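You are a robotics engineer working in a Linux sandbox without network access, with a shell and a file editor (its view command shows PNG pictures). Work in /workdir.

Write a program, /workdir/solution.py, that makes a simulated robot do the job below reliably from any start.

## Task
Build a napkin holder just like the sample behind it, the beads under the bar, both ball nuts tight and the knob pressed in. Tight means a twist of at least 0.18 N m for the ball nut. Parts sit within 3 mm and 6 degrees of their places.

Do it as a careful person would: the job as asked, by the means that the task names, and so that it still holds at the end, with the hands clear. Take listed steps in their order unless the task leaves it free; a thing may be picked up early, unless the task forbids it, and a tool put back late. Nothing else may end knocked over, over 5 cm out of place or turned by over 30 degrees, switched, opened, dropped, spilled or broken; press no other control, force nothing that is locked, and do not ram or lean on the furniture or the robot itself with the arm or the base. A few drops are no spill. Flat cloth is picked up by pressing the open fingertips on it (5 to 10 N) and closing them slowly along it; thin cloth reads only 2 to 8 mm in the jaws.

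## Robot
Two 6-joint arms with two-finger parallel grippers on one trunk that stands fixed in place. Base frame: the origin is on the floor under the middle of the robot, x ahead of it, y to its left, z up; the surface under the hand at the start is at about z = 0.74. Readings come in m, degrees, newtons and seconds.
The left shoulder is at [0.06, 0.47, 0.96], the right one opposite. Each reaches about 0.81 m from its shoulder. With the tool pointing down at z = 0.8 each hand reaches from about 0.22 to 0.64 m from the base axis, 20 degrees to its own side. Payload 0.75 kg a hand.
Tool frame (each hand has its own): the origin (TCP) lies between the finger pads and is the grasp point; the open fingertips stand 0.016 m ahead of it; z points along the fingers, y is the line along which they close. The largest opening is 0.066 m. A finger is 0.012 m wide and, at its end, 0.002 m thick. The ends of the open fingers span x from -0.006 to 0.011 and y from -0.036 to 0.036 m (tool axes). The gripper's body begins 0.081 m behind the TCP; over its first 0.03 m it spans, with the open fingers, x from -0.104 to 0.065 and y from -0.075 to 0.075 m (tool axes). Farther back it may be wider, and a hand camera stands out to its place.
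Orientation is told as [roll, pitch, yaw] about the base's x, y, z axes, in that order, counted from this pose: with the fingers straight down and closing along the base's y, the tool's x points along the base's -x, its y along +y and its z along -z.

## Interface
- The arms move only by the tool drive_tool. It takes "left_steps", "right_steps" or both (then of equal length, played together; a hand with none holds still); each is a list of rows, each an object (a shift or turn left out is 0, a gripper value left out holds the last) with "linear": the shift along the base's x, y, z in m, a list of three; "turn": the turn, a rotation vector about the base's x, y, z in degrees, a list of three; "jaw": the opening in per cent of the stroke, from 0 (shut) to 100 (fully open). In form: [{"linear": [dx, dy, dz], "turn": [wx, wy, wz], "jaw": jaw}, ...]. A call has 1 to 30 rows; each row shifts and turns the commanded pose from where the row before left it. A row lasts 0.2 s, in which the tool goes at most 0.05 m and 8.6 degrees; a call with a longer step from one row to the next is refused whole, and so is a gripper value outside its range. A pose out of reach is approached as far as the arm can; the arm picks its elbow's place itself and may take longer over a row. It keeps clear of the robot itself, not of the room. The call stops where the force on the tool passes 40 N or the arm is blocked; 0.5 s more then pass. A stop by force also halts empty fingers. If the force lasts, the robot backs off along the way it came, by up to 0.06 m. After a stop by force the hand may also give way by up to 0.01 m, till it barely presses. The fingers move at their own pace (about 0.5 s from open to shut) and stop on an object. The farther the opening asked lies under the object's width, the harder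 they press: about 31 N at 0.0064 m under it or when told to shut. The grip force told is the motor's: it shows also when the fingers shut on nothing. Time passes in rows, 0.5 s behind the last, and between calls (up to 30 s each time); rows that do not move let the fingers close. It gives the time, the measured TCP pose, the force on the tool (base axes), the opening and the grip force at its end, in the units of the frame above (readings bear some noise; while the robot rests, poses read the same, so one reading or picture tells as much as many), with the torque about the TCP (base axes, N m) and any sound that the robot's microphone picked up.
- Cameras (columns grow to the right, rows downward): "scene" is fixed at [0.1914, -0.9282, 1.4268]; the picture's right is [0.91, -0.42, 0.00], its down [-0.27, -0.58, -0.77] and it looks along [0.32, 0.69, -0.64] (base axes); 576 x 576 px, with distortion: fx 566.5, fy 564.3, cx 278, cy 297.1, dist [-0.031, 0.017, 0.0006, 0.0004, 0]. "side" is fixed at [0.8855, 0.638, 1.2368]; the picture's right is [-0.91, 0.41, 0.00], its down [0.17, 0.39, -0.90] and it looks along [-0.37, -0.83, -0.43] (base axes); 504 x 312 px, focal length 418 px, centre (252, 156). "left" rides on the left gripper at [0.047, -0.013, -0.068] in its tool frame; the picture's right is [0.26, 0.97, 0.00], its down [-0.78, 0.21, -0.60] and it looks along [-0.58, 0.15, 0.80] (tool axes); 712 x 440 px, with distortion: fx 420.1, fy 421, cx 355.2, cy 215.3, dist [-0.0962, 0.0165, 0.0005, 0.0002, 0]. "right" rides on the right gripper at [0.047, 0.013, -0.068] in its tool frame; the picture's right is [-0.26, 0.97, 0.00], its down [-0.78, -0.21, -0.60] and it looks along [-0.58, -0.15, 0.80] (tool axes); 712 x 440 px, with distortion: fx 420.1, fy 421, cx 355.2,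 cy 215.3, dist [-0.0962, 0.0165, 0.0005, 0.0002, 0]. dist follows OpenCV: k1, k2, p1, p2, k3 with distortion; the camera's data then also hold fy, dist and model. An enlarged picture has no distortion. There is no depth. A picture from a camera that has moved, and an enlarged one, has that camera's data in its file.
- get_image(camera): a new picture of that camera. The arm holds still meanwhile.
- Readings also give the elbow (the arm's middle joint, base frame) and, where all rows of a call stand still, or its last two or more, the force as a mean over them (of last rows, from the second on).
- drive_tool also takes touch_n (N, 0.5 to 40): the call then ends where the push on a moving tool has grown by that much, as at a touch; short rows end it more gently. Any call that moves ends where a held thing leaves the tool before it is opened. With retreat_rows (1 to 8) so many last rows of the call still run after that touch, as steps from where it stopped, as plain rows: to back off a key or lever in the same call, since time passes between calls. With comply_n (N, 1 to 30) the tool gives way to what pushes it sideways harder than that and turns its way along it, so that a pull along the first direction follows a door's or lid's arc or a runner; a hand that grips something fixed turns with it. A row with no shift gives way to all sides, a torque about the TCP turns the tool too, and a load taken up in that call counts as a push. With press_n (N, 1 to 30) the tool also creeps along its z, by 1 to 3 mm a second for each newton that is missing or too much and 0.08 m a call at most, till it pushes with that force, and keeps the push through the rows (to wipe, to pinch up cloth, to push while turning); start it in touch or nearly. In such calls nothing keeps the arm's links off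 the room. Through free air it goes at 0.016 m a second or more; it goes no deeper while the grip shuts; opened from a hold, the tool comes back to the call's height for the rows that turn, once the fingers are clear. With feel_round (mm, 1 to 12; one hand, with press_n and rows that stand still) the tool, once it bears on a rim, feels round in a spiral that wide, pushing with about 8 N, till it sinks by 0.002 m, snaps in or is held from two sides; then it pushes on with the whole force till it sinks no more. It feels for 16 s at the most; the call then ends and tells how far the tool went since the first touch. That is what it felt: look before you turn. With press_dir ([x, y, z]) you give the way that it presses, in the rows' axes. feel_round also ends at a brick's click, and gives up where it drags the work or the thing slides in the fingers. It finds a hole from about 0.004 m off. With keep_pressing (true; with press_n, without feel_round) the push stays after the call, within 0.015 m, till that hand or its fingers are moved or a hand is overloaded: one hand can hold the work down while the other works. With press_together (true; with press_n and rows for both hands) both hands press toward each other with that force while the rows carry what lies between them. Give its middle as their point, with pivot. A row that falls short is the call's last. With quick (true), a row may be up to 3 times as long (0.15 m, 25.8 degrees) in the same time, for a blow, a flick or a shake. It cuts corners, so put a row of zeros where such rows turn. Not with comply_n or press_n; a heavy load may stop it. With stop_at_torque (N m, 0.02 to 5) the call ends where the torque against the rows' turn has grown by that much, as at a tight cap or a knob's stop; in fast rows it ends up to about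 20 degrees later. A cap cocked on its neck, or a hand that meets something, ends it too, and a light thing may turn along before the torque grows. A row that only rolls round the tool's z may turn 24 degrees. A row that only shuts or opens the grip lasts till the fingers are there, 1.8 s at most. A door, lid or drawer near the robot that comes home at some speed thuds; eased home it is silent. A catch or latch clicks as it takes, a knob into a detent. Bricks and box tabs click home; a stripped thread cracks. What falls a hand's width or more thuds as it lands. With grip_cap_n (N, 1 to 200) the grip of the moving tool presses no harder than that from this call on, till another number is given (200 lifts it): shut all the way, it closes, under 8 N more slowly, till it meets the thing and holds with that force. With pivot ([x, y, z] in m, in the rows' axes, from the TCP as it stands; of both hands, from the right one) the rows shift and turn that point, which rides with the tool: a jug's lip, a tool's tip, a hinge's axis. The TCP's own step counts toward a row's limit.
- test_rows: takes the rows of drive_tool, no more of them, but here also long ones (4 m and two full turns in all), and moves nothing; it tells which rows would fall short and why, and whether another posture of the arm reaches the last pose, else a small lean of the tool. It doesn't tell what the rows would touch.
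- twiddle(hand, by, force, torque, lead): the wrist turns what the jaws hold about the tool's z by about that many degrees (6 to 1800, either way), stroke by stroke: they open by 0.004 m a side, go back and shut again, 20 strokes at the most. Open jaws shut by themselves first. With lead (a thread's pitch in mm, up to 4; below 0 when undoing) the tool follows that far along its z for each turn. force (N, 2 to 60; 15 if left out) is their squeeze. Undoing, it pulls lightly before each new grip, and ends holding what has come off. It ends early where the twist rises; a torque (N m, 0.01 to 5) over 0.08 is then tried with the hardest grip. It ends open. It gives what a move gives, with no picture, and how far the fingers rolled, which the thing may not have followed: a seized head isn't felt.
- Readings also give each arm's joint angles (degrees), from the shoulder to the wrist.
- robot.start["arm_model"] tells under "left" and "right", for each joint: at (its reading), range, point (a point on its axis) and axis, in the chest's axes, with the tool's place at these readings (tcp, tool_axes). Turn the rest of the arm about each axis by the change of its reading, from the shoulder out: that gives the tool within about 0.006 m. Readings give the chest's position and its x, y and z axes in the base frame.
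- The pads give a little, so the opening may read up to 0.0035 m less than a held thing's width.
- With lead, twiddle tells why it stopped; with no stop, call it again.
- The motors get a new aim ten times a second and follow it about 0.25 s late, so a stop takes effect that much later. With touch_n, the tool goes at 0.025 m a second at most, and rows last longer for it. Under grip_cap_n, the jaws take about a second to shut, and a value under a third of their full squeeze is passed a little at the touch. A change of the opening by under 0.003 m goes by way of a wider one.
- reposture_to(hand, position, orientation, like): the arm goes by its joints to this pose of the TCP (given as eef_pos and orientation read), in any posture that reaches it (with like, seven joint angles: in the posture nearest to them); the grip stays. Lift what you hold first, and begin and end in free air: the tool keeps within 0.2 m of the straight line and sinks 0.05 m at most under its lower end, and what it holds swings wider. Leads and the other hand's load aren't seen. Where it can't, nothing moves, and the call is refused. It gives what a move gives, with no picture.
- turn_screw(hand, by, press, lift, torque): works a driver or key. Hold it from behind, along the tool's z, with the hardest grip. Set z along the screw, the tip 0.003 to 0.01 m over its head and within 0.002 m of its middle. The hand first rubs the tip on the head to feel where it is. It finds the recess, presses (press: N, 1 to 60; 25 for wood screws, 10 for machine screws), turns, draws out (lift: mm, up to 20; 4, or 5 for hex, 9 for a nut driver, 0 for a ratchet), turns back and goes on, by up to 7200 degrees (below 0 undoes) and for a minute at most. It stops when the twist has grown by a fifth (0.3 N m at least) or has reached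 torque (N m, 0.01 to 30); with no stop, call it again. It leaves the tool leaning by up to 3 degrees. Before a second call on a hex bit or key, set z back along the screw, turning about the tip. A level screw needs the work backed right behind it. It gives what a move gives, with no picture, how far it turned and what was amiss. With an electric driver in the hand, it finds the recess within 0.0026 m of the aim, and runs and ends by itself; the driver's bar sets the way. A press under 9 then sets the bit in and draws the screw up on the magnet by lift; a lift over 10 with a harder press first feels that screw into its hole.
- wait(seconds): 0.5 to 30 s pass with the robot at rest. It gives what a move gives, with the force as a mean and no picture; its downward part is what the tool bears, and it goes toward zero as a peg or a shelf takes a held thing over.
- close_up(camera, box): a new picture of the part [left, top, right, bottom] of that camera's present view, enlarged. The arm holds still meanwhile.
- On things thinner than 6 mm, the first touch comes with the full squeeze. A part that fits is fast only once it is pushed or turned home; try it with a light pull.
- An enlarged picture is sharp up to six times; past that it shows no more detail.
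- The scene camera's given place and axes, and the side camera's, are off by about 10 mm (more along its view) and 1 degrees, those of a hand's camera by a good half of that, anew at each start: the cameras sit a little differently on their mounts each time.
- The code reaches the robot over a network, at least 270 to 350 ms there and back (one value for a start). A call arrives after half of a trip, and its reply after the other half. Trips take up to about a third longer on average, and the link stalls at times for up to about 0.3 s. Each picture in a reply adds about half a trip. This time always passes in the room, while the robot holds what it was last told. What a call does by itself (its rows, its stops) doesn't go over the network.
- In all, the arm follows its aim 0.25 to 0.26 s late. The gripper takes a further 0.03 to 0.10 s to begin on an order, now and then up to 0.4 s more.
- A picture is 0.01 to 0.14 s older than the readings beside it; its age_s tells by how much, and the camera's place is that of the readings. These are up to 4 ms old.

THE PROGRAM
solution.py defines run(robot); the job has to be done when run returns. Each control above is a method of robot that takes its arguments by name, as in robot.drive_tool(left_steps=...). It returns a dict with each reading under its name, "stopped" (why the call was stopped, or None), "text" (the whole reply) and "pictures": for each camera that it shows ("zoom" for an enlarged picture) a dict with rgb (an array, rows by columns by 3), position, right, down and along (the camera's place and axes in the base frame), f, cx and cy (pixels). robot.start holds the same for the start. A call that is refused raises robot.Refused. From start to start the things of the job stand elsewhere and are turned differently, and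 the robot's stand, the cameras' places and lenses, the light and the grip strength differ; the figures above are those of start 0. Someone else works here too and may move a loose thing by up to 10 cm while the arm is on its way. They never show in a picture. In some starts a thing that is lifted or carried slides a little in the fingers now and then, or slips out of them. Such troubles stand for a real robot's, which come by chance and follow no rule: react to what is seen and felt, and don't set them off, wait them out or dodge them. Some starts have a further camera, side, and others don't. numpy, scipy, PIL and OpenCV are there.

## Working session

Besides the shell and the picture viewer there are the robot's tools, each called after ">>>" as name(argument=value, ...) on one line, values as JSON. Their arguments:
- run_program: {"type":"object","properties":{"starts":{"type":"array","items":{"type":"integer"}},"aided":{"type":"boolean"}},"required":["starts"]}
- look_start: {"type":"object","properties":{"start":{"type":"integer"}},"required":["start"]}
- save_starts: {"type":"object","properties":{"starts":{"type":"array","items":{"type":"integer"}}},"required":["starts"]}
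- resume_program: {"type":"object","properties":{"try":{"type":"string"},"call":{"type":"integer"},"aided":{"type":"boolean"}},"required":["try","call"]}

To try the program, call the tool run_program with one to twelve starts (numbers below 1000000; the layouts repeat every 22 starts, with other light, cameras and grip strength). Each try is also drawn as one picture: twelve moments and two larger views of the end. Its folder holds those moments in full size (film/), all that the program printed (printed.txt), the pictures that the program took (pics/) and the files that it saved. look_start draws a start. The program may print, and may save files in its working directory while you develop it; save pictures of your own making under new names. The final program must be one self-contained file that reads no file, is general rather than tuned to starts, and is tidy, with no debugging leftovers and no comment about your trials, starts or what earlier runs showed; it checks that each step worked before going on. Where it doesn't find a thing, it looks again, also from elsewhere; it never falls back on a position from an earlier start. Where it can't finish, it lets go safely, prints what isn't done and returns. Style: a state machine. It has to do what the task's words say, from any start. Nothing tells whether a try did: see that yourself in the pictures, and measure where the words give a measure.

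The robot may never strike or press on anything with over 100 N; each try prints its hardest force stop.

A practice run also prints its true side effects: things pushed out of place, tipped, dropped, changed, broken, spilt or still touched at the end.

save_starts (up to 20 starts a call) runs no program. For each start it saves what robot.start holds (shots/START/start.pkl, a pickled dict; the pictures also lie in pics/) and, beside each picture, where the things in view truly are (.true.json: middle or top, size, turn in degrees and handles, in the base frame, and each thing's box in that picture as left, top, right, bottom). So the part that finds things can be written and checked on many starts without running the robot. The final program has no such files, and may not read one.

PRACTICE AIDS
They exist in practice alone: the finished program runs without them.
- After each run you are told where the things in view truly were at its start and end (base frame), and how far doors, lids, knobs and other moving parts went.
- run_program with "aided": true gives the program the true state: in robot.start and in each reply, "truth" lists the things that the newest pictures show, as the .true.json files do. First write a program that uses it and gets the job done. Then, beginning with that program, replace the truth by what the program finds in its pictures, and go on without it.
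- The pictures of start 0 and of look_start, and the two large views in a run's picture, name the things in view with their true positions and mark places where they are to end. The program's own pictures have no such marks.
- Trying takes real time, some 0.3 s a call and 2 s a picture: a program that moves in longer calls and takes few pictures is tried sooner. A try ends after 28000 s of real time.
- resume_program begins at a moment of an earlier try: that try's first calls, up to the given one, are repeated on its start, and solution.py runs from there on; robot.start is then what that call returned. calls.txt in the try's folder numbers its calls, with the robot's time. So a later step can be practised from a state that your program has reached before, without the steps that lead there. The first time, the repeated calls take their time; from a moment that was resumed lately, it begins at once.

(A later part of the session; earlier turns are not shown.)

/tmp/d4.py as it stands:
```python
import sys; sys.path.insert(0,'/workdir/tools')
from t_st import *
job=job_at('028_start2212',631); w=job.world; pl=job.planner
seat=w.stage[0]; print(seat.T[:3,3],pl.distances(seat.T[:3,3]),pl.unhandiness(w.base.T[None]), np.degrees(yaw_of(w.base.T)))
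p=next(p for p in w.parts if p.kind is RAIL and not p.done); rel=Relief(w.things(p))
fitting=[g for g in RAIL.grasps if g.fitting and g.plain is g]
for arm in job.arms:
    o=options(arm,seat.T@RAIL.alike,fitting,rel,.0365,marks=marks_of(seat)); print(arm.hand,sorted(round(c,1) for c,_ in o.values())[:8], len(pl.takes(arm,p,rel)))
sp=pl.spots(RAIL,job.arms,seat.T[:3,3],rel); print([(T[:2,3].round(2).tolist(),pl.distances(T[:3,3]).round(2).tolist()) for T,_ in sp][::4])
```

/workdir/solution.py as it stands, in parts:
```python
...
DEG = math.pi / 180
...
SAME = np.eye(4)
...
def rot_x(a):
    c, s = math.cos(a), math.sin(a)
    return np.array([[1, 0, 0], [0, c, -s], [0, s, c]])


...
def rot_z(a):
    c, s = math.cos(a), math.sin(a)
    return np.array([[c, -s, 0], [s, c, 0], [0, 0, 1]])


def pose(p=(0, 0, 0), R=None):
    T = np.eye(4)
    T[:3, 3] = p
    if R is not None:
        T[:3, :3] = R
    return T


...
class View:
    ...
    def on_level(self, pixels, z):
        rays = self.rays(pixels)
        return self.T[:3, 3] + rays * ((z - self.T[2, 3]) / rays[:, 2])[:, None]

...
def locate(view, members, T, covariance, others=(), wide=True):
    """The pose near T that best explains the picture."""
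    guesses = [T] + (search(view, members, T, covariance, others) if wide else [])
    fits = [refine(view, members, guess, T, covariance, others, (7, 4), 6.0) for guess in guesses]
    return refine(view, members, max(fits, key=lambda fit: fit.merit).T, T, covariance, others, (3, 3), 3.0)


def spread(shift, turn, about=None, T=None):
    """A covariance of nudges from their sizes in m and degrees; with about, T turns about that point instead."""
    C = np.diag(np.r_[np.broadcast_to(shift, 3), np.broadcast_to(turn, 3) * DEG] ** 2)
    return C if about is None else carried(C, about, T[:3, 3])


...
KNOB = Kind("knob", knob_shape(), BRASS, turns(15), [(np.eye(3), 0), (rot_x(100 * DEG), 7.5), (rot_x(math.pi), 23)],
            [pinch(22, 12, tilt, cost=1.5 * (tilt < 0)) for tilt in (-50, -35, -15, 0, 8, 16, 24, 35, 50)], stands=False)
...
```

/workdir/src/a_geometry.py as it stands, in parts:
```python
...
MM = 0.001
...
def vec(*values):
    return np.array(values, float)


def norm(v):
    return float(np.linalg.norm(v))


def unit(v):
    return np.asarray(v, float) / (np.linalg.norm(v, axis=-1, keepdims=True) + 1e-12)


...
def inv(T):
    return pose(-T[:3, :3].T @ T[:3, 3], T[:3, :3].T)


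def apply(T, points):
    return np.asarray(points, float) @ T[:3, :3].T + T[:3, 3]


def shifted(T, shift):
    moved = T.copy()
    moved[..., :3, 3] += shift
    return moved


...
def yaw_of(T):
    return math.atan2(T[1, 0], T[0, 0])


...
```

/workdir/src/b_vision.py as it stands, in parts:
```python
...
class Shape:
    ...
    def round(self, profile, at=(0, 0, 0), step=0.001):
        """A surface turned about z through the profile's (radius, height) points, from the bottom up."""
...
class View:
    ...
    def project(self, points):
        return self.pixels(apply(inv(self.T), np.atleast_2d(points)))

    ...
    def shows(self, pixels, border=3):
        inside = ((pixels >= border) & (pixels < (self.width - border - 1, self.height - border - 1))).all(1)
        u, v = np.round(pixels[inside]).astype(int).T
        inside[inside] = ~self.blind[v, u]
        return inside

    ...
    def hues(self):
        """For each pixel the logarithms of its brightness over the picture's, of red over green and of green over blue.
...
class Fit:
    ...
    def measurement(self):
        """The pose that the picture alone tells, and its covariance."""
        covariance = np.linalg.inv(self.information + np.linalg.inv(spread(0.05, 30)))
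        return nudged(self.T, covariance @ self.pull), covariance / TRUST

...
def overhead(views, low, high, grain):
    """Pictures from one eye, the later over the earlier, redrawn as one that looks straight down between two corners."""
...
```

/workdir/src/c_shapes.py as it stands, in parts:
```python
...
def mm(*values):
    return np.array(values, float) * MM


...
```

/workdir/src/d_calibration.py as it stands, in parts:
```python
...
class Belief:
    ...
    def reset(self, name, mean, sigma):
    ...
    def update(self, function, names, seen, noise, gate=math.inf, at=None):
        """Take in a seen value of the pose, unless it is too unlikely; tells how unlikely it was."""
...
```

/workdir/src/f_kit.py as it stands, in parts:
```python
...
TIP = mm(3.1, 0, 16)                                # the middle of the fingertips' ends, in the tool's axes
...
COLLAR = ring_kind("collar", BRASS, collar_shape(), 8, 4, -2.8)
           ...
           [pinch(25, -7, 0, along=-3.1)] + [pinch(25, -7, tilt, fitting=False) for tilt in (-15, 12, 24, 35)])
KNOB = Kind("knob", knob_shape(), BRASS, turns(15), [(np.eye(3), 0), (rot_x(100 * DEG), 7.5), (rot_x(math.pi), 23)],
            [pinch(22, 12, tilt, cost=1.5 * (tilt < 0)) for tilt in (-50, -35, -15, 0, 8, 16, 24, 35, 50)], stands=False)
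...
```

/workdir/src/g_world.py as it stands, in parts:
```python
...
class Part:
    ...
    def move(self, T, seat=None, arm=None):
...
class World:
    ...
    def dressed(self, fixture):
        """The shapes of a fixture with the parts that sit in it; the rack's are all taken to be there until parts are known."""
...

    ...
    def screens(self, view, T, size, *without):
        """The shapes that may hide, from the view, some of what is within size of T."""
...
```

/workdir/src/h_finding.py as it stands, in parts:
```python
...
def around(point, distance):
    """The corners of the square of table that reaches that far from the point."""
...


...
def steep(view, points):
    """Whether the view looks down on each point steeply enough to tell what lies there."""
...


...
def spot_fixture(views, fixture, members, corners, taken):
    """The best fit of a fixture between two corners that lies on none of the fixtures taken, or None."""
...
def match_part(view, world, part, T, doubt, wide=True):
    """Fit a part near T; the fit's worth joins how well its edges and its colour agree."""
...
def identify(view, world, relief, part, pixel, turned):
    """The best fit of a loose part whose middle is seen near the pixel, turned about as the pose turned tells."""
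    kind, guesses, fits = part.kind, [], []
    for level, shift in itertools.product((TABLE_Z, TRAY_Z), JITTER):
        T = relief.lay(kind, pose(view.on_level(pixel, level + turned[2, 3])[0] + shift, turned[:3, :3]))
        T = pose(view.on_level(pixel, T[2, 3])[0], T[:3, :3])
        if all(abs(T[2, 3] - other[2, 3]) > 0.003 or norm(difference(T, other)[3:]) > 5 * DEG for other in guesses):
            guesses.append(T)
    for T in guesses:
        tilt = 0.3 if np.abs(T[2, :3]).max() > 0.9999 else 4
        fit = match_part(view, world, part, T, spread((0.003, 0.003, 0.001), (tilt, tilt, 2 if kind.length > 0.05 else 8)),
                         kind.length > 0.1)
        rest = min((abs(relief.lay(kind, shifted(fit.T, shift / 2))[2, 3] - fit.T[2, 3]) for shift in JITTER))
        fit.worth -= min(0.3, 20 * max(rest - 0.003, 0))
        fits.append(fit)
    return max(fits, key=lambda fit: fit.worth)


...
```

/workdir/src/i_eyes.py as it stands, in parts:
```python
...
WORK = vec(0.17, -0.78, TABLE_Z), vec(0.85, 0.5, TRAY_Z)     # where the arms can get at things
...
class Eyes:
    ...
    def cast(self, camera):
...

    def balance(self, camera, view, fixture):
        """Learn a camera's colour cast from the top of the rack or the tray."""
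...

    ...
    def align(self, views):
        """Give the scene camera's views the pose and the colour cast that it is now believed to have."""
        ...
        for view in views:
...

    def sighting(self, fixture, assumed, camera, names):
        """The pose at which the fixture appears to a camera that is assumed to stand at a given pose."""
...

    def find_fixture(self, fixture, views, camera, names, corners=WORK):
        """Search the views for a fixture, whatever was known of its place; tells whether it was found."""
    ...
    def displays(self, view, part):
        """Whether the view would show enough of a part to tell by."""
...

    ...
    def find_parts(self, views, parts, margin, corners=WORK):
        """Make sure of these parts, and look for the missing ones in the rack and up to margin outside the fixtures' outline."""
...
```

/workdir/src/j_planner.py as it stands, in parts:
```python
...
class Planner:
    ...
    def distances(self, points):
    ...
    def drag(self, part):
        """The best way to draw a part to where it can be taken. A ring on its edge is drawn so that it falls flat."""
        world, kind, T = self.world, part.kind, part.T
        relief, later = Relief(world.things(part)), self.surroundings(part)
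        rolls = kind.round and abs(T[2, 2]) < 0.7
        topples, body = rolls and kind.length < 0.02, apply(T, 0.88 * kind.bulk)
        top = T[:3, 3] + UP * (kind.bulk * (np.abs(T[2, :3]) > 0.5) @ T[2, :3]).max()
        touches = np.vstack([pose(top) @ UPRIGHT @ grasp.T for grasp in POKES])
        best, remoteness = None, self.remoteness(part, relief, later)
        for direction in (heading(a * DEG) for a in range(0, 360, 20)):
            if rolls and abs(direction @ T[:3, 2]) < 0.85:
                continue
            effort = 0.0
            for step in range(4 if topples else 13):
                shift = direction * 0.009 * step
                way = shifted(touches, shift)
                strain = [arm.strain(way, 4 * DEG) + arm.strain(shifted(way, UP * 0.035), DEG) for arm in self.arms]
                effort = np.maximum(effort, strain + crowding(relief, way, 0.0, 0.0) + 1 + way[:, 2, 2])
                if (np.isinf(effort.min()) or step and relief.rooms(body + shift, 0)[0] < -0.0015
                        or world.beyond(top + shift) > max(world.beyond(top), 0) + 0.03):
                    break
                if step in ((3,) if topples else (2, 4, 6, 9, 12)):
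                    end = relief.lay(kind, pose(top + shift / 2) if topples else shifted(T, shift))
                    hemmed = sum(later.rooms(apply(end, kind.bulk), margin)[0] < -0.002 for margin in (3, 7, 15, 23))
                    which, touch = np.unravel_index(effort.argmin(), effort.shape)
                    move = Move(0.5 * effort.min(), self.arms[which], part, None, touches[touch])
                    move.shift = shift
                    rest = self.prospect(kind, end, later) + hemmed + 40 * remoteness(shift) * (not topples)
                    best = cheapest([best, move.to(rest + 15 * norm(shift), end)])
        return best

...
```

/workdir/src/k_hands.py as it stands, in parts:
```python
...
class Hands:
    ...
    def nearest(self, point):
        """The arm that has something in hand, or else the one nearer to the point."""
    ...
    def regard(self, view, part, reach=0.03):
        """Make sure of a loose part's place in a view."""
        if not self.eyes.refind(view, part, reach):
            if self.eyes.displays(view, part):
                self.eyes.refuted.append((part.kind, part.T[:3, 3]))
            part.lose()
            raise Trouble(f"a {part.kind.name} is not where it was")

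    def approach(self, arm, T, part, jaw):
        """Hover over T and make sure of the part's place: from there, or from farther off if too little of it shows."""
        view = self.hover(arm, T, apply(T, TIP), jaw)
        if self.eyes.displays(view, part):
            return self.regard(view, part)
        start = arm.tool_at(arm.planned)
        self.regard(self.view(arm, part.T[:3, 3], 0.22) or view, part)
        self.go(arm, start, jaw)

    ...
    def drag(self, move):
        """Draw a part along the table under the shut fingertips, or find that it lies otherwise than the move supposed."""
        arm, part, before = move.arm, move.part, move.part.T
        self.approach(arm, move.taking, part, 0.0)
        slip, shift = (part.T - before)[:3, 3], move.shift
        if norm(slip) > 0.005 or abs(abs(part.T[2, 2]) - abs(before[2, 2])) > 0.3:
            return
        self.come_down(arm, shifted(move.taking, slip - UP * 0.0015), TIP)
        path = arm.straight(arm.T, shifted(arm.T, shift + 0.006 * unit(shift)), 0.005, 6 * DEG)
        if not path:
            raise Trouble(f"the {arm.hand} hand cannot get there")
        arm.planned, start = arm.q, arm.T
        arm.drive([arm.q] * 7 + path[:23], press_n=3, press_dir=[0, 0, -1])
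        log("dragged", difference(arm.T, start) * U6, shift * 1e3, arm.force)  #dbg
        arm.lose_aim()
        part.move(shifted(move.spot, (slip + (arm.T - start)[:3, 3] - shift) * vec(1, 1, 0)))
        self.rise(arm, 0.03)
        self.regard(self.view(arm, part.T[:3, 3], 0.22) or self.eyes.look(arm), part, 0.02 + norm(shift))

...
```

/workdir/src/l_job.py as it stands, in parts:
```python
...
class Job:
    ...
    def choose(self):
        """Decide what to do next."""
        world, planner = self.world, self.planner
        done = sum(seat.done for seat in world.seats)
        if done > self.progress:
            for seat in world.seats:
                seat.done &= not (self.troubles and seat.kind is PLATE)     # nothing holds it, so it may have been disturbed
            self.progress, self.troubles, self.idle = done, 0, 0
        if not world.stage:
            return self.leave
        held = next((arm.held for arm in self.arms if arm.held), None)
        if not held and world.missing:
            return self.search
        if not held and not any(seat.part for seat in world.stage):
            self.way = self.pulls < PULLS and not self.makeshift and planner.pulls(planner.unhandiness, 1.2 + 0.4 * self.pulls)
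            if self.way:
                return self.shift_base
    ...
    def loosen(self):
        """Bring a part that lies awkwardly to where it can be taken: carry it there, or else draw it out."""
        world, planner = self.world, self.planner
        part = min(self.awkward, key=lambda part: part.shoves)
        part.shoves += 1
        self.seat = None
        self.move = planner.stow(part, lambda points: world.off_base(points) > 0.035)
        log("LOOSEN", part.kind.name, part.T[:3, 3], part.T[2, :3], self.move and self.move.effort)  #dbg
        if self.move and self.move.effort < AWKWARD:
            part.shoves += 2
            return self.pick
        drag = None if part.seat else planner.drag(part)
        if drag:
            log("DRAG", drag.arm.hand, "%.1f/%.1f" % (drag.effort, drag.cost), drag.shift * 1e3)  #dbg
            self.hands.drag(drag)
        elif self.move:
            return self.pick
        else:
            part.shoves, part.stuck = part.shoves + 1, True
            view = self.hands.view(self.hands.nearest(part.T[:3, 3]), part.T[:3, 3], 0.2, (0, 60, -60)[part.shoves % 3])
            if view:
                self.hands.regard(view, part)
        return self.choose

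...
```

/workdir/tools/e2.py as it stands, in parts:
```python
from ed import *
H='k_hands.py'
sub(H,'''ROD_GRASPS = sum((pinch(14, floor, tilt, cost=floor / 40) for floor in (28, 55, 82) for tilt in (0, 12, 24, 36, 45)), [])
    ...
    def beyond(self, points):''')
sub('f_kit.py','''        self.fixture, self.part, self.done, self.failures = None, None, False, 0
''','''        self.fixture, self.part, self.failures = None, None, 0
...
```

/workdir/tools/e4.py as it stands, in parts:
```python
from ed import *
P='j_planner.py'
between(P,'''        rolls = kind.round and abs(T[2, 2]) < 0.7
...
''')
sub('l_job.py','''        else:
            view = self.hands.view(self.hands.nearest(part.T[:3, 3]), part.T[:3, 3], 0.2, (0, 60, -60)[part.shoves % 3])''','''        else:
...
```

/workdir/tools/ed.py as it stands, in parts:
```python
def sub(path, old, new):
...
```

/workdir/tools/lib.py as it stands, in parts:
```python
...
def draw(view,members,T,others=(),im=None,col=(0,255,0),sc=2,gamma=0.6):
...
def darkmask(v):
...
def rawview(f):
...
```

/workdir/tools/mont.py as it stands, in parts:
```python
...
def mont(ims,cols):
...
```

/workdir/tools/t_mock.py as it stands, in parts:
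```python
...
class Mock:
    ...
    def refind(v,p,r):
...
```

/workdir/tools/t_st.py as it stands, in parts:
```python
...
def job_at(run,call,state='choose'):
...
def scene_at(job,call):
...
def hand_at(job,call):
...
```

```bash
cd /workdir; ls -l --time-style=full-iso bak/solution_032_final.py runs/032_start8800/solution.py runs/032_start8800/printed.txt runs/032_start8800/pics/000_left.png runs/032_start11002/printed.txt runs/032_start11002/pics/000_left.png runs/032_start8800/film.png| awk '{print $7,$9}'; sed -n 1,30p src/dev_log.py | grep -n RESUME; cat exp/d4.py | head -20
cd tools; cat > /tmp/k.py <<'E'
from lib import *
d='../runs/032_start8808/pics/'
ims=[]
for n,px in (('1072',(372,92)),('1085',(355,85)),('1087',(340,105)),('1102',(343,100))):
    v=rawview(d+n+'_right'); v.blind=darkmask(v)
    res=[]
    for tilt in (50,60,70,80,90,100):
        best=None
        for yaw in range(0,360,15):
            R=rot_z(yaw*DEG)@rot_x(tilt*DEG)
            mid=v.on_level(np.array([px],float),0.756+0.009)[0]
            T=pose(mid-R[:,2]*0.011,R)
            f=locate(v,[(KNOB.shape,SAME)],T,spread((0.003,0.003,0.001),(4,4,8)),(),False)
            if best is None or f.support*f.count>best.support*best.count: best=f
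        res.append(best)
        print(n,tilt,'%.2f/%d'%(best.support,best.count),'tilt %.0f'%(math.acos(best.T[2,2])/DEG),best.T[:3,3]*1e3)
    b=max(res,key=lambda f:f.support)
    im=draw(v,[(KNOB.shape,SAME)],b.T,sc=3); ims.append(im[max(px[1]*3-220,0):px[1]*3+220,px[0]*3-220:px[0]*3+220])
cv2.imwrite('../view/a.png',mont(ims,4))
E
PYTHONPATH=.:$PYTHONPATH timeout 200 python3 /tmp/k.py
```

```text
09:32:53.157081543 bak/solution_032_final.py
00:00:00.000000000 runs/032_start11002/pics/000_left.png
10:17:51.996320469 runs/032_start11002/printed.txt
00:00:00.000000000 runs/032_start8800/film.png
00:00:00.000000000 runs/032_start8800/pics/000_left.png
10:38:10.924358157 runs/032_start8800/printed.txt
09:34:17.800809281 runs/032_start8800/solution.py
7:RESUME = None
17:        if RESUME:
18:            self.start = _pickle.load(open("/workdir/runs/%s/log.pkl" % RESUME[0], "rb"))[2]
23:        if RESUME:
24:            self.count = RESUME[1]
def dev_offset(part):
    n = _LOG["k"] = _LOG.get("k", 0) + 1
    return 2.3 * MM * heading(n * 2.4) * (start_number() in (43, 40) and n % 2)
1072 50 0.74/94 tilt 65 [ 433.15 -301.82  758.56]
1072 60 0.74/101 tilt 67 [ 433.07 -301.66  759.56]
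1072 70 0.88/118 tilt 76 [ 433.28 -300.07  762.8 ]
1072 80 0.88/122 tilt 76 [ 432.56 -299.77  763.95]
1072 90 0.89/118 tilt 76 [ 431.89 -299.48  765.04]
1072 100 0.41/136 tilt 94 [ 431.78 -295.53  767.39]
1085 50 0.63/101 tilt 56 [ 428.53 -297.65  757.66]
1085 60 0.90/118 tilt 76 [ 430.76 -296.25  761.56]
1085 70 0.91/120 tilt 76 [ 430.4  -296.38  762.76]
1085 80 0.91/121 tilt 76 [ 429.99 -296.49  764.03]
1085 90 0.91/121 tilt 76 [ 429.59 -296.56  765.19]
1085 100 0.41/159 tilt 107 [ 408.35 -300.03  766.64]
1087 50 0.59/101 tilt 61 [ 427.03 -292.44  758.34]
1087 60 0.67/113 tilt 70 [ 428.46 -293.07  759.86]
1087 70 0.93/118 tilt 76 [ 428.78 -295.09  763.42]
1087 80 0.92/119 tilt 76 [ 428.46 -295.68  764.35]
1087 90 0.93/115 tilt 76 [ 428.12 -296.26  765.3 ]
1087 100 0.40/153 tilt 111 [ 406.47 -297.18  766.74]
1102 50 0.55/107 tilt 60 [ 427.57 -294.9   758.33]
1102 60 0.92/125 tilt 76 [ 428.99 -294.51  762.76]
1102 70 0.91/126 tilt 76 [ 428.71 -295.1   763.64]
1102 80 0.92/125 tilt 76 [ 428.39 -295.69  764.62]
1102 90 0.92/122 tilt 76 [ 428.09 -296.24  765.49]
1102 100 0.37/166 tilt 106 [ 406.57 -295.23  768.23]
```

View /workdir/view/a.png

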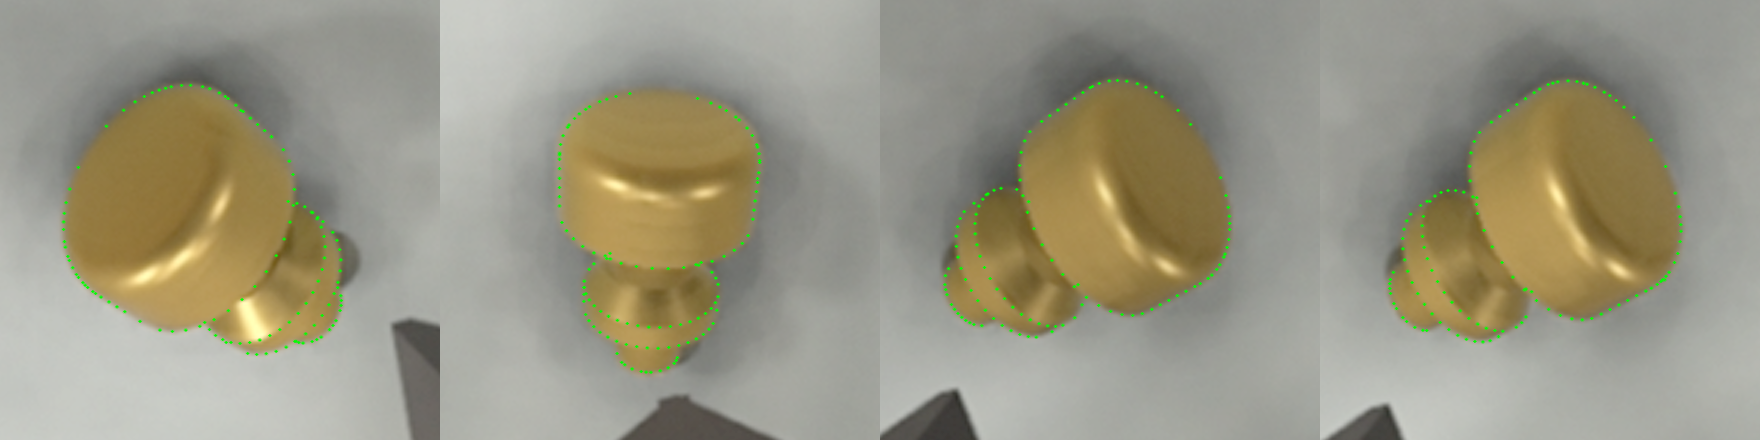

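```bash
cd /workdir/tools; cat > /tmp/e.py <<'E'
from ed import *
sub('f_kit.py','(rot_x(100 * DEG), 7.5)','(rot_x(77 * DEG), 7.8)')
sub('j_planner.py','A ring on its edge is drawn so that it falls flat.','A ring on its edge is pushed from behind, to fall flat.')
sub('j_planner.py','''            effort = 0.0
''','''            effort, starts = 0.0, shifted(touches, -direction * (kind.high[2] + 0.003) * topples)
''')
sub('j_planner.py','way = shifted(touches, shift)','way = shifted(starts, shift)')
sub('j_planner.py','part, None, touches[touch])','part, None, starts[touch])')
sub('k_hands.py','shift + 0.006 * unit(shift)), 0.005, 6 * DEG)','shift + 0.006 * unit(shift)), max(0.003, norm(shift) / 20), 6 * DEG)')
sub('k_hands.py','''from there, or from farther off if too little of it shows."""''','''from there, or else from farther off."""''')
sub('k_hands.py','''        if self.eyes.displays(view, part):
            return self.regard(view, part)
''','''        if self.eyes.displays(view, part) and self.eyes.refind(view, part, 0.03):
            return
''')
sub('h_finding.py','''turned about as the pose turned tells."""
    kind, guesses, fits = part.kind, [], []
''','''turned about as the pose turned tells.

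    One view hardly tells the rack's top from the table beside it, so the level at which the part was seen before is preferred."""
    kind, guesses, fits = part.kind, [], []
    before = part.last_seen if part.local is None else part.T[:3, 3]
''')
sub('h_finding.py','''        fits.append(fit)
    return max(fits, key=lambda fit: fit.worth)
''','''        if before is not None and norm(fit.T[:2, 3] - before[:2]) < 0.03 and before[2] - fit.T[2, 3] > 0.011:
            fit.worth -= 0.1
        fits.append(fit)
    return max(fits, key=lambda fit: fit.worth)
''')
sub('l_job.py','''            self.progress, self.troubles, self.idle = done, 0, 0
''','''            for part in world.parts:
                part.shoves = 0
            self.progress, self.troubles, self.idle = done, 0, 0
''')
sub('l_job.py','''            view = self.hands.view(self.hands.nearest(part.T[:3, 3]), part.T[:3, 3], 0.2, (0, 60, -60)[part.shoves % 3])
            if view:
                self.hands.regard(view, part)
''','''            views = (self.hands.view(arm, part.T[:3, 3], distance, (0, 60, -60)[part.shoves % 3])
                     for arm in self.arms[::1 if part.shoves % 4 < 2 else -1] for distance in (0.22, 0.32))
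            for view in itertools.islice(filter(None, views), 1):
                if self.eyes.displays(view, part):
                    self.hands.regard(view, part)
''')
E
PYTHONPATH=.:$PYTHONPATH python3 /tmp/e.py; cat > /tmp/t.py <<'E'
from t_st import *
import time
job=job_at('029_start4402',712,'loosen'); w=job.world
p=[p for p in w.parts if p.kind is COLLAR and not p.done][0]; T0=p.T
for d in (0,4,8,12,16):
    out=unit((T0[:3,3]-job.arms[0].shoulder)*vec(1,1,0))
    p.move(shifted(T0,out*d*MM)); m=job.planner.drag(p)
    print('L2',d,job.planner.distances(p.T[:3,3]),m and (m.arm.hand,m.effort,m.cost,m.shift*1e3),file=sys.stderr)
for run,call in (('030_start6614',681),('030_start6614',740),('030_start6614',769)):
    job=job_at(run,call,'loosen'); w=job.world
    p=[p for p in w.parts if p.kind is COLLAR and not p.done][0]; m=job.planner.drag(p)
    print(run,call,p.T[:3,3]*1e3,'axis',p.T[:3,2],'rack',apply(inv(w.rack.T),p.T[:3,3])*1e3,yaw_of(w.rack.T)/DEG,m and (m.arm.hand,m.effort,m.cost,m.shift*1e3,apply(m.taking,TIP)*1e3,m.taking[:3,2],m.taking[:3,1]),file=sys.stderr)
E
PYTHONPATH=.:$PYTHONPATH timeout 300 python3 /tmp/t.py >/dev/null; ls ../runs/028_start2202/snap_06[456]*; sed -n 693,716p ../runs/028_start2202/out.txt | cut -c1-150
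```

```text
../runs/028_start2202/snap_0641_choose.pkl
../runs/028_start2202/snap_0641_loosen.pkl
../runs/028_start2202/snap_0644_recover.pkl
../runs/028_start2202/snap_0644_take_stock.pkl
../runs/028_start2202/snap_0658_choose.pkl
../runs/028_start2202/snap_0658_search.pkl
../runs/028_start2202/snap_0660_choose.pkl
../runs/028_start2202/snap_0660_leave.pkl
../runs/028_start2202/snap_0660_loosen.pkl
[644] refind collar 0.00 0.00/0 [-2.42 -0.14 -0.22 -0.    0.17 -0.  ]
[644] TROUBLE a collar is not where it was
[644] STATE recover t=1287 cpu=72
[644] STATE take_stock t=1287 cpu=72
[644] go left [0.26 0.57 1.05] room 59 1 1
[658] confirm base 0.82/737 [ 0.12 -0.11 -0.19  0.06 -0.12 -0.06]
[658] confirm rack 0.95/328 [-0.13  0.36 -1.71  0.01  0.1   0.03]
[658] confirm tray 1.00/245 [-0.54  0.65 -0.38 -0.09  0.35 -0.1 ]
[658] search collar (0.45, array([599.63,   7.6 , 764.01]), array([0., 1., 0.]))
[658] STATE choose t=1294 cpu=73
[658] STATE search t=1294 cpu=73
[658] go left [0.45 0.05 0.96] room 186 1 1
[660] look left base 0.87/364/2 rack 0.93/287/0
[660] inspect collar 0.00 0.00/0 [0. 0. 0. 0. 0. 0.]
[660] search collar (0.88, array([615.05,   1.32, 743.9 ]), array([-0.,  0.,  1.]))
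[660] STATE choose t=1308 cpu=73
[660] NO ROUTE collar
[660] STATE loosen t=1308 cpu=74
[660] LOOSEN collar [0.62 0.   0.74] [-0.  0.  1.] None
[660] STATE choose t=1308 cpu=74
[660] NO ROUTE collar
[660] STATE loosen t=1308 cpu=74
[660] LOOSEN collar [0.62 0.   0.74] [-0.  0.  1.] None
[660] STATE choose t=1308 cpu=74
L2 0 [0.72 0.72] ('left', np.float64(3.9151083394038046), np.float64(8.484911360530825), array([-82.73,  69.42,   0.  ]))
L2 4 [0.72 0.72] ('left', np.float64(4.020166320464838), np.float64(8.845931874619183), array([-82.73,  69.42,   0.  ]))
L2 8 [0.72 0.72] ('left', np.float64(4.23382375402784), np.float64(11.579685615242251), array([-108.,    0.,    0.]))
L2 12 [0.73 0.72] ('left', np.float64(4.288167202990156), np.float64(15.16165620842591), array([-27.58,  23.14,   0.  ]))
L2 16 [0.73 0.73] ('left', np.float64(4.450372088807711), np.float64(16.668150436460458), array([ 9.38, 53.18,  0.  ]))
030_start6614 681 [574.27  45.67 747.98] axis [ 1.   -0.03 -0.  ] rack [ 162.31 -108.31   -8.02] -4.951345482147362 ('left', np.float64(0.7831852694601524), np.float64(4.493923244377619), array([27.,  0.,  0.]), array([568.4 ,  43.72, 760.3 ]), array([ 0.32, -0.56, -0.77]), array([0.87, 0.5 , 0.  ]))
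030_start6614 740 [573.88  44.34 748.09] axis [ 1.   -0.08 -0.  ] rack [ 161.57 -109.71   -7.91] -4.866883175483372 ('left', np.float64(0.789199301929312), np.float64(4.9619996435132085), array([27.,  0.,  0.]), array([568.  ,  42.39, 760.41]), array([ 0.32, -0.56, -0.77]), array([0.87, 0.5 , 0.  ]))
030_start6614 769 [586.39  36.73 747.94] axis [ 1.   -0.03 -0.  ] rack [ 174.7  -116.23   -8.06] -4.87136254406008 ('left', np.float64(0.8335525539787503), np.float64(12.348460031858794), array([-25.37,  -9.23,   0.  ]), array([594.09,  37.17, 760.27]), array([ 0.32, -0.56, -0.77]), array([0.87, 0.5 , 0.  ]))
```

```bash
cd /workdir/tools; cat > /tmp/t2.py <<'E'
from t_st import *
job=job_at('028_start2202',641,'loosen'); w=job.world
p=[p for p in w.parts if p.kind is COLLAR and not p.done][0]; T0=p.T
views=scene_at(job,658)
for v in views: v.cast=job.eyes.cast('scene')
flat=overhead(views,*around(T0[:3,3],0.06),0.001)
f=match_part(flat,w,p,p.T,spread((0.003,0.003,0.001),(0.7,0.7,2)))
print('scene',f.worth,f.support,f.count,steep(flat,T0[:3,3]),file=sys.stderr)
im=draw(flat,p.members,p.T,w.screens(flat,p.T,0.02,p),sc=5)
v=hand_at(job,660); v.cast=job.eyes.cast('left')
for last in (None,T0[:3,3]):
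    p.move(None); p.last_seen=last
    job.eyes.find_parts([v],[p],0.2,around(T0[:3,3],0.18))
    print('hand',last,p.local is not None and p.T[:3,3]*1e3,file=sys.stderr)
p.move(T0); print(job.eyes.refind(v,p,0.03),p.T[:3,3]*1e3,file=sys.stderr)
cv2.imwrite('../view/a.png',mont([im,draw(v,p.members,T0,sc=2)[:600,400:1100]],2))
E
PYTHONPATH=.:$PYTHONPATH timeout 300 python3 /tmp/t2.py | grep -E "search|refind|other"
```

```text
[0] search collar (0.88, array([615.05,   1.35, 743.9 ]), array([-0.,  0.,  1.]))
[0] search collar (0.87, array([601.8 ,   5.15, 759.82]), array([ 0., -0.,  1.]))
[0] refind collar 0.83 0.84/64 [-2.35 -0.59 -0.13 -0.91 -0.57 -0.01]
scene 0.9960317670312676 1.0 35 True
hand None [615.05   1.35 743.9 ]
hand [0.6  0.01 0.76] [601.8    5.15 759.82]
True [601.72   5.1  759.86]
```

View /workdir/view/a.png

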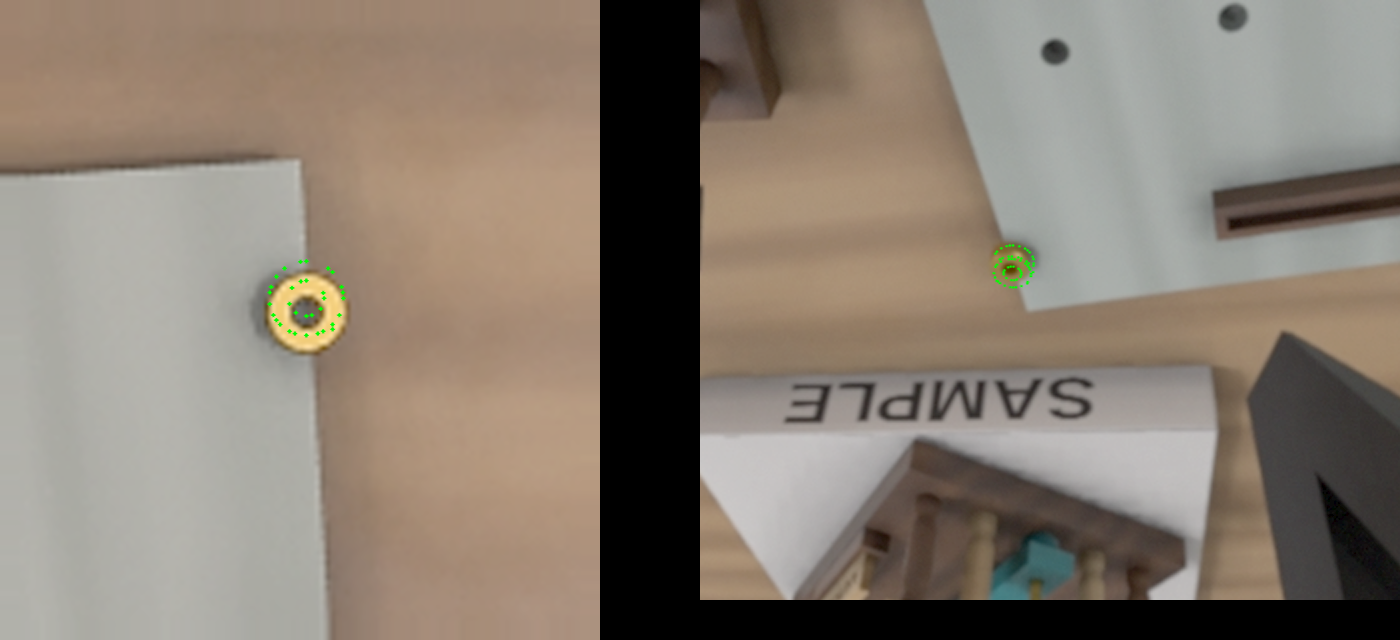

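```bash
cd /workdir/tools; cat > /tmp/t3.py <<'E'
from t_st import *
job=job_at('029_start4402',69,'choose'); w=job.world; eyes=job.eyes
d='../runs/032_start11002/pics/'
def load_views(a,b):
    vs=[rawview(glob.glob(d+'%03d_*.png'%n)[0][:-4]) for n in range(a,b+1) if glob.glob(d+'%03d_*.png'%n)]
    return vs
vs=load_views(31,41)
eyes.told_scene=vs[0].T.copy(); eyes.casts['scene']=[]
job.belief.reset("scene", np.zeros(6), np.r_[0.01, 0.01, 0.015, vec(1, 1, 1) * DEG])
for p in w.parts: p.move(None)
parts=w.parts; w.parts=[]
for f in (w.rack,w.tray):
    function,names=eyes.sighting(f,vs[0].T,eyes.scene_camera,['scene'])
    fit=spot_fixture(vs,f,w.dressed(f),WORK,[]); seen,noise=fit.measurement()
    print(f.name,fit.support,job.belief.update(function,names,seen,noise+spread(0.001,0.2)),file=sys.stderr); eyes.align(vs); eyes.balance('scene',vs[0],f)
eyes.find_fixture(w.base,vs,eyes.scene_camera,['scene']); eyes.align(vs); w.parts=parts
eyes.find_parts(vs,w.parts,0.07)
c=[p for p in w.parts if p.kind is COLLAR]
print([(p.kind.name) for p in w.parts if p.local is None],file=sys.stderr)
ims=[]
for a,b in ((31,41),(221,234),(670,683)):
    vs=load_views(a,b); eyes.align(vs)
    flat=overhead(vs,*around(vec(0.6,0.006,0),0.06),0.001)
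    T=pose(vec(0.604,0.006,0.76)); f=match_part(flat,w,c[0],T,spread((0.003,0.003,0.001),(0.7,0.7,2)))
    print(a,'%.2f %.2f/%d'%(f.worth,f.support,f.count),f.T[:3,3]*1e3,file=sys.stderr)
    ims.append(draw(flat,c[0].members,f.T,sc=4))
cv2.imwrite('../view/a.png',mont(ims,3))
E
PYTHONPATH=.:$PYTHONPATH timeout 300 python3 /tmp/t3.py | grep -E "search|stored" | cut -c1-130
```

```text
[0] search bar (0.09, array([ 332.47, -281.45,  758.16]), array([-0.04,  0.08,  1.  ]))
[0] search rail (0.83, array([ 678.84, -460.12,  750.96]), array([-0.,  1., -0.]))
[0] search rail (0.75, array([ 732.6 , -322.96,  750.99]), array([-0.,  1.,  0.]))
[0] search dark spindle (0.6, array([ 666.11, -430.33,  768.66]), array([-0.,  1.,  0.]))
[0] search pale spindle (0.74, array([ 730.43, -289.77,  746.52]), array([-0.,  1., -0.]))
[0] search name plate (0.58, array([ 657.56, -181.67,  742.89]), array([-0.,  1.,  0.]))
[0] search knob (0.94, array([ 392.27, -252.31,  767.59]), array([-0.  ,  0.89,  0.45]))
[0] search ball nut (0.93, array([ 446.18, -408.25,  768.35]), array([ 0., -0.,  1.]))
[0] search ball nut (0.77, array([ 554.83, -289.96,  752.54]), array([-0.,  0.,  1.]))
[0] search bead (0.68, array([ 335.27, -289.76,  745.97]), array([-0.,  0.,  1.]))
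[0] search collar None
[0] search rail (0.75, array([ 732.6 , -322.96,  750.99]), array([-0.,  1.,  0.]))
[0] search dark spindle (0.6, array([ 666.11, -430.33,  768.66]), array([-0.,  1.,  0.]))
[0] search pale spindle (0.74, array([ 730.43, -289.77,  746.52]), array([-0.,  1., -0.]))
[0] search pale spindle (0.4, array([ 303.93, -210.89,  746.39]), array([-0.,  1., -0.]))
[0] search name plate (0.58, array([ 657.56, -181.67,  742.89]), array([-0.,  1.,  0.]))
[0] search ball nut (0.77, array([ 554.83, -289.96,  752.54]), array([-0.,  0.,  1.]))
[0] search bead (0.68, array([ 335.27, -289.76,  745.97]), array([-0.,  0.,  1.]))
[0] search bead (0.65, array([ 360.17, -426.41,  761.79]), array([-0.,  0.,  1.]))
rack 0.8683328838310325 0.9659019058403775
tray 0.9849020882052495 29462.921060708755
['bar', 'dark spindle', 'pale spindle', 'dark spindle', 'dark spindle', 'pale spindle', 'pale spindle', 'dark spindle', 'name plate', 'rail', 'collar', 'collar']
31 0.00 0.00/0 [604.   6. 760.]
221 0.00 0.00/0 [604.   6. 760.]
670 0.00 0.00/0 [604.   6. 760.]
```

View /workdir/view/a.png

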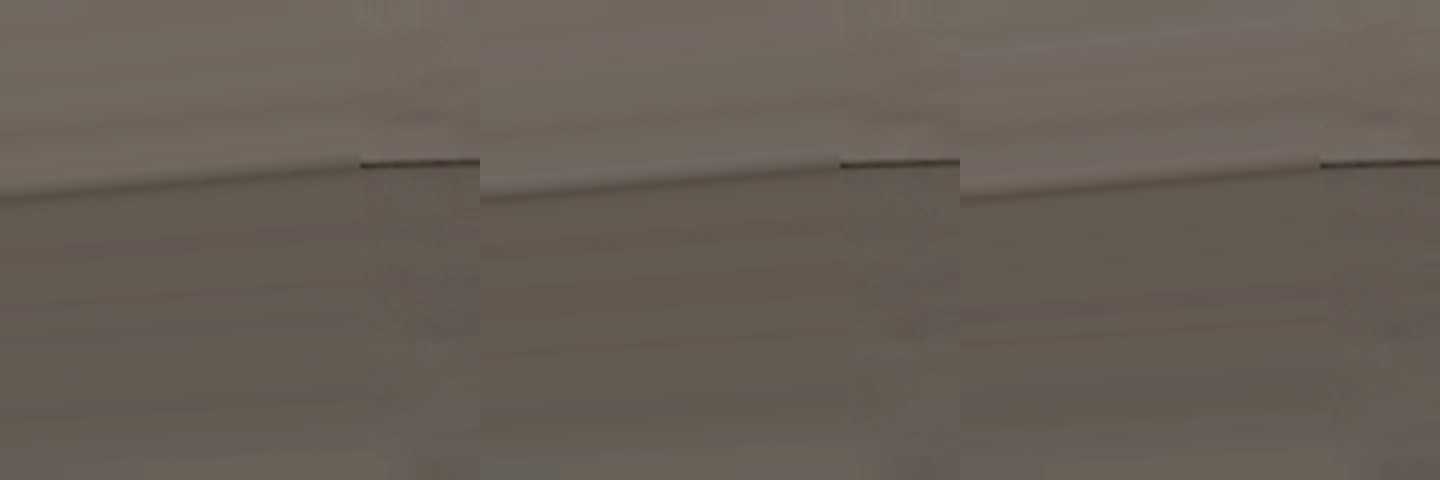

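```bash
cd /workdir/tools; cat > /tmp/t3.py <<'E'
from t_st import *
job=job_at('029_start4402',69,'choose'); w=job.world; eyes=job.eyes
d='../runs/032_start11002/pics/'
def load_views(a,b):
    return [rawview(glob.glob(d+'%03d_*.png'%n)[0][:-4]) for n in range(a,b+1) if glob.glob(d+'%03d_*.png'%n)]
vs=load_views(31,45)
eyes.told_scene=vs[0].T.copy(); eyes.casts['scene']=[]
job.belief.reset("scene", np.zeros(6), np.r_[0.01, 0.01, 0.015, vec(1, 1, 1) * DEG])
for p in w.parts: p.move(None)
parts=w.parts; w.parts=[]
for f in (w.tray,w.rack,w.sample):
    function,names=eyes.sighting(f,vs[0].T,eyes.scene_camera,['scene'])
    fit=spot_fixture(vs,f,w.dressed(f),around(f.T[:3,3],0.02),[o for o in (w.rack,w.tray) if o is not f]); seen,noise=fit.measurement()
    print(f.name,fit.support,job.belief.update(function,names,seen,noise+spread(0.001,0.2),100),file=sys.stderr); eyes.align(vs); eyes.balance('scene',vs[0],f)
eyes.align(vs); w.parts=parts
print(eyes.find_fixture(w.base,vs,eyes.scene_camera,['scene'])); eyes.align(vs)
eyes.find_parts(vs,w.parts,0.07)
c=[p for p in w.parts if p.kind is COLLAR]
print([(p.kind.name) for p in w.parts if p.local is None],file=sys.stderr)
ims=[]
for a,b in ((31,45),(221,234),(670,683)):
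    vs=load_views(a,b); eyes.align(vs)
    flat=overhead(vs,*around(vec(0.6,0.006,0),0.06),0.001)
    T=pose(vec(0.604,0.006,0.76)); f=match_part(flat,w,c[0],T,spread((0.003,0.003,0.001),(0.7,0.7,2)))
    print(a,'%.2f %.2f/%d'%(f.worth,f.support,f.count),f.T[:3,3]*1e3,file=sys.stderr)
    ims.append(draw(flat,c[0].members,f.T,sc=4))
cv2.imwrite('../view/a.png',mont(ims,3))
E
PYTHONPATH=.:$PYTHONPATH timeout 300 python3 /tmp/t3.py | grep -E "search" | cut -c1-130
```

```text
[0] search bar (0.96, array([ 628.73, -402.16,  761.15]), array([-0.11,  0.07,  0.99]))
[0] search rail (0.99, array([ 451.18, -405.06,  761.87]), array([ 0., -0.,  1.]))
[0] search rail (0.69, array([ 396.94, -596.77,  746.08]), array([-0., -0.,  1.]))
[0] search knob (0.94, array([ 376.28, -405.68,  755.99]), array([-0., -0.,  1.]))
[0] search ball nut (1.0, array([ 375.7 , -336.02,  768.48]), array([ 0., -0.,  1.]))
[0] search ball nut (1.0, array([ 387.9 , -479.54,  768.46]), array([0., 0., 1.]))
[0] search bead (0.84, array([387.08, 127.01, 762.03]), array([-0., -0.,  1.]))
[0] search bead (0.82, array([366.01, 194.26, 762.01]), array([-0., -0.,  1.]))
[0] search collar (1.0, array([404.06, 209.53, 759.99]), array([-0., -0.,  1.]))
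[0] search collar (0.26, array([ 423.62, -594.9 ,  748.08]), array([ 0.,  1., -0.]))
[0] search rail (0.69, array([ 396.94, -596.77,  746.08]), array([-0., -0.,  1.]))
[0] search collar (0.26, array([ 423.62, -594.9 ,  748.08]), array([ 0.,  1., -0.]))
tray 0.9678787093256084 31990.410084769443
rack 0.8652283593198115 0.7341046729738748
sample 0.8214869689101768 3.582794444682088
['rail', 'collar']
31 0.40 1.00/40 [601.68   5.25 759.98]
221 0.39 0.98/40 [601.43   5.52 759.97]
670 0.38 1.00/40 [598.97   5.37 759.95]
```

View /workdir/view/a.png

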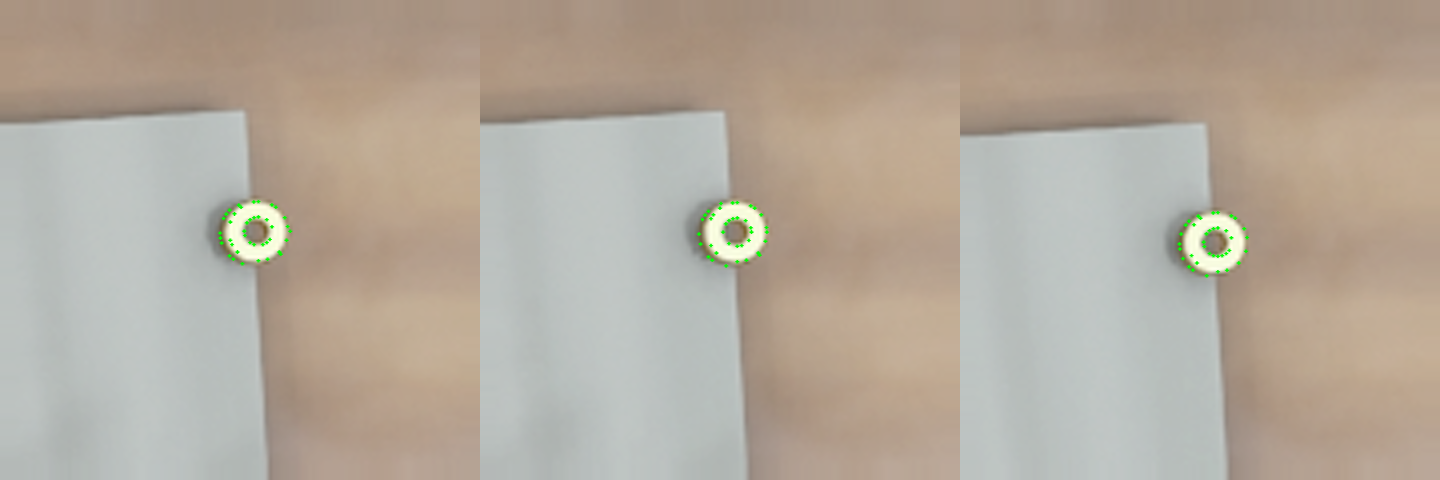

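```bash
cd /workdir; grep -n "def hues" -A26 src/b_vision.py; cd tools; cat >> /tmp/t3.py <<'E'
u,v=np.round(flat.project(apply(f.T,mm((5.5,0,4),(-5.5,0,4),(0,5.5,4),(0,-5.5,4),(0,0,4),(-30,0,-4),(0,30,-4),(0,-30,-4))))).astype(int).T
print(flat.rgb[v,u],flat.hues()[v,u],file=sys.stderr)
E
sed -i 's/^eyes.find_parts/#eyes.find_parts/' /tmp/t3.py; PYTHONPATH=.:$PYTHONPATH timeout 300 python3 /tmp/t3.py 2>&1 | tail -16
```

```text
208:    def hues(self):
209-        """For each pixel the logarithms of its brightness over the picture's, of red over green and of green over blue.
210-
211-        The camera's colour cast is taken off the last two."""
212-        if self._hues is None:
213-            red, green, blue = np.log(self.smooth + 4).transpose(2, 0, 1)
214-            light = (red + green + blue) / 3
215-            self._hues = np.dstack([light - np.median(light[::5, ::5][~self.blind[::5, ::5]]),
216-                                    red - green - float(self.cast[0]), green - blue - float(self.cast[1])])
217-        return self._hues
218-
219-    def tinted(self, tint):
220-        """Which pixels have hues between one of the tint's pairs of lower and upper bounds."""
221-        if tint not in self._maps:
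222-            self._maps[tint] = np.any([cv2.inRange(self.hues(), *bounds) for bounds in zip(tint[::2], tint[1::2])], 0) & ~self.blind
223-        return self._maps[tint]
224-
225-    def covered(self, solids, T):
226-        """Which pixels these convex solids cover."""
227-        mask = np.zeros(self.blind.shape, np.uint8)
228-        for corners in solids:
229-            local = apply(inv(self.T) @ T, corners)
230-            if local[:, 2].min() < 0.05:
231-                local = np.vstack([(local + share * (local[:, None] - local)).reshape(-1, 3) for share in (0, 0.25, 0.5)])
232-            local = local[local[:, 2] > 0.008]
233-            if len(local):
234-                cv2.fillConvexPoly(mask, cv2.convexHull(np.clip(self.pixels(local), -9999, 9999).round().astype(np.int32)), 1)
[[243 248 201]
 [241 246 206]
 [242 248 202]
 [246 244 199]
 [107  86  70]
 [150 160 155]
 [159 167 165]
 [140 113  91]] [[ 0.54  0.01  0.24]
 [ 0.59  0.    0.2 ]
 [ 0.59  0.    0.23]
 [ 0.48  0.04  0.25]
 [-0.42  0.23  0.27]
 [ 0.21 -0.04  0.06]
 [ 0.26 -0.03  0.05]
 [-0.1   0.23  0.24]]
True
```

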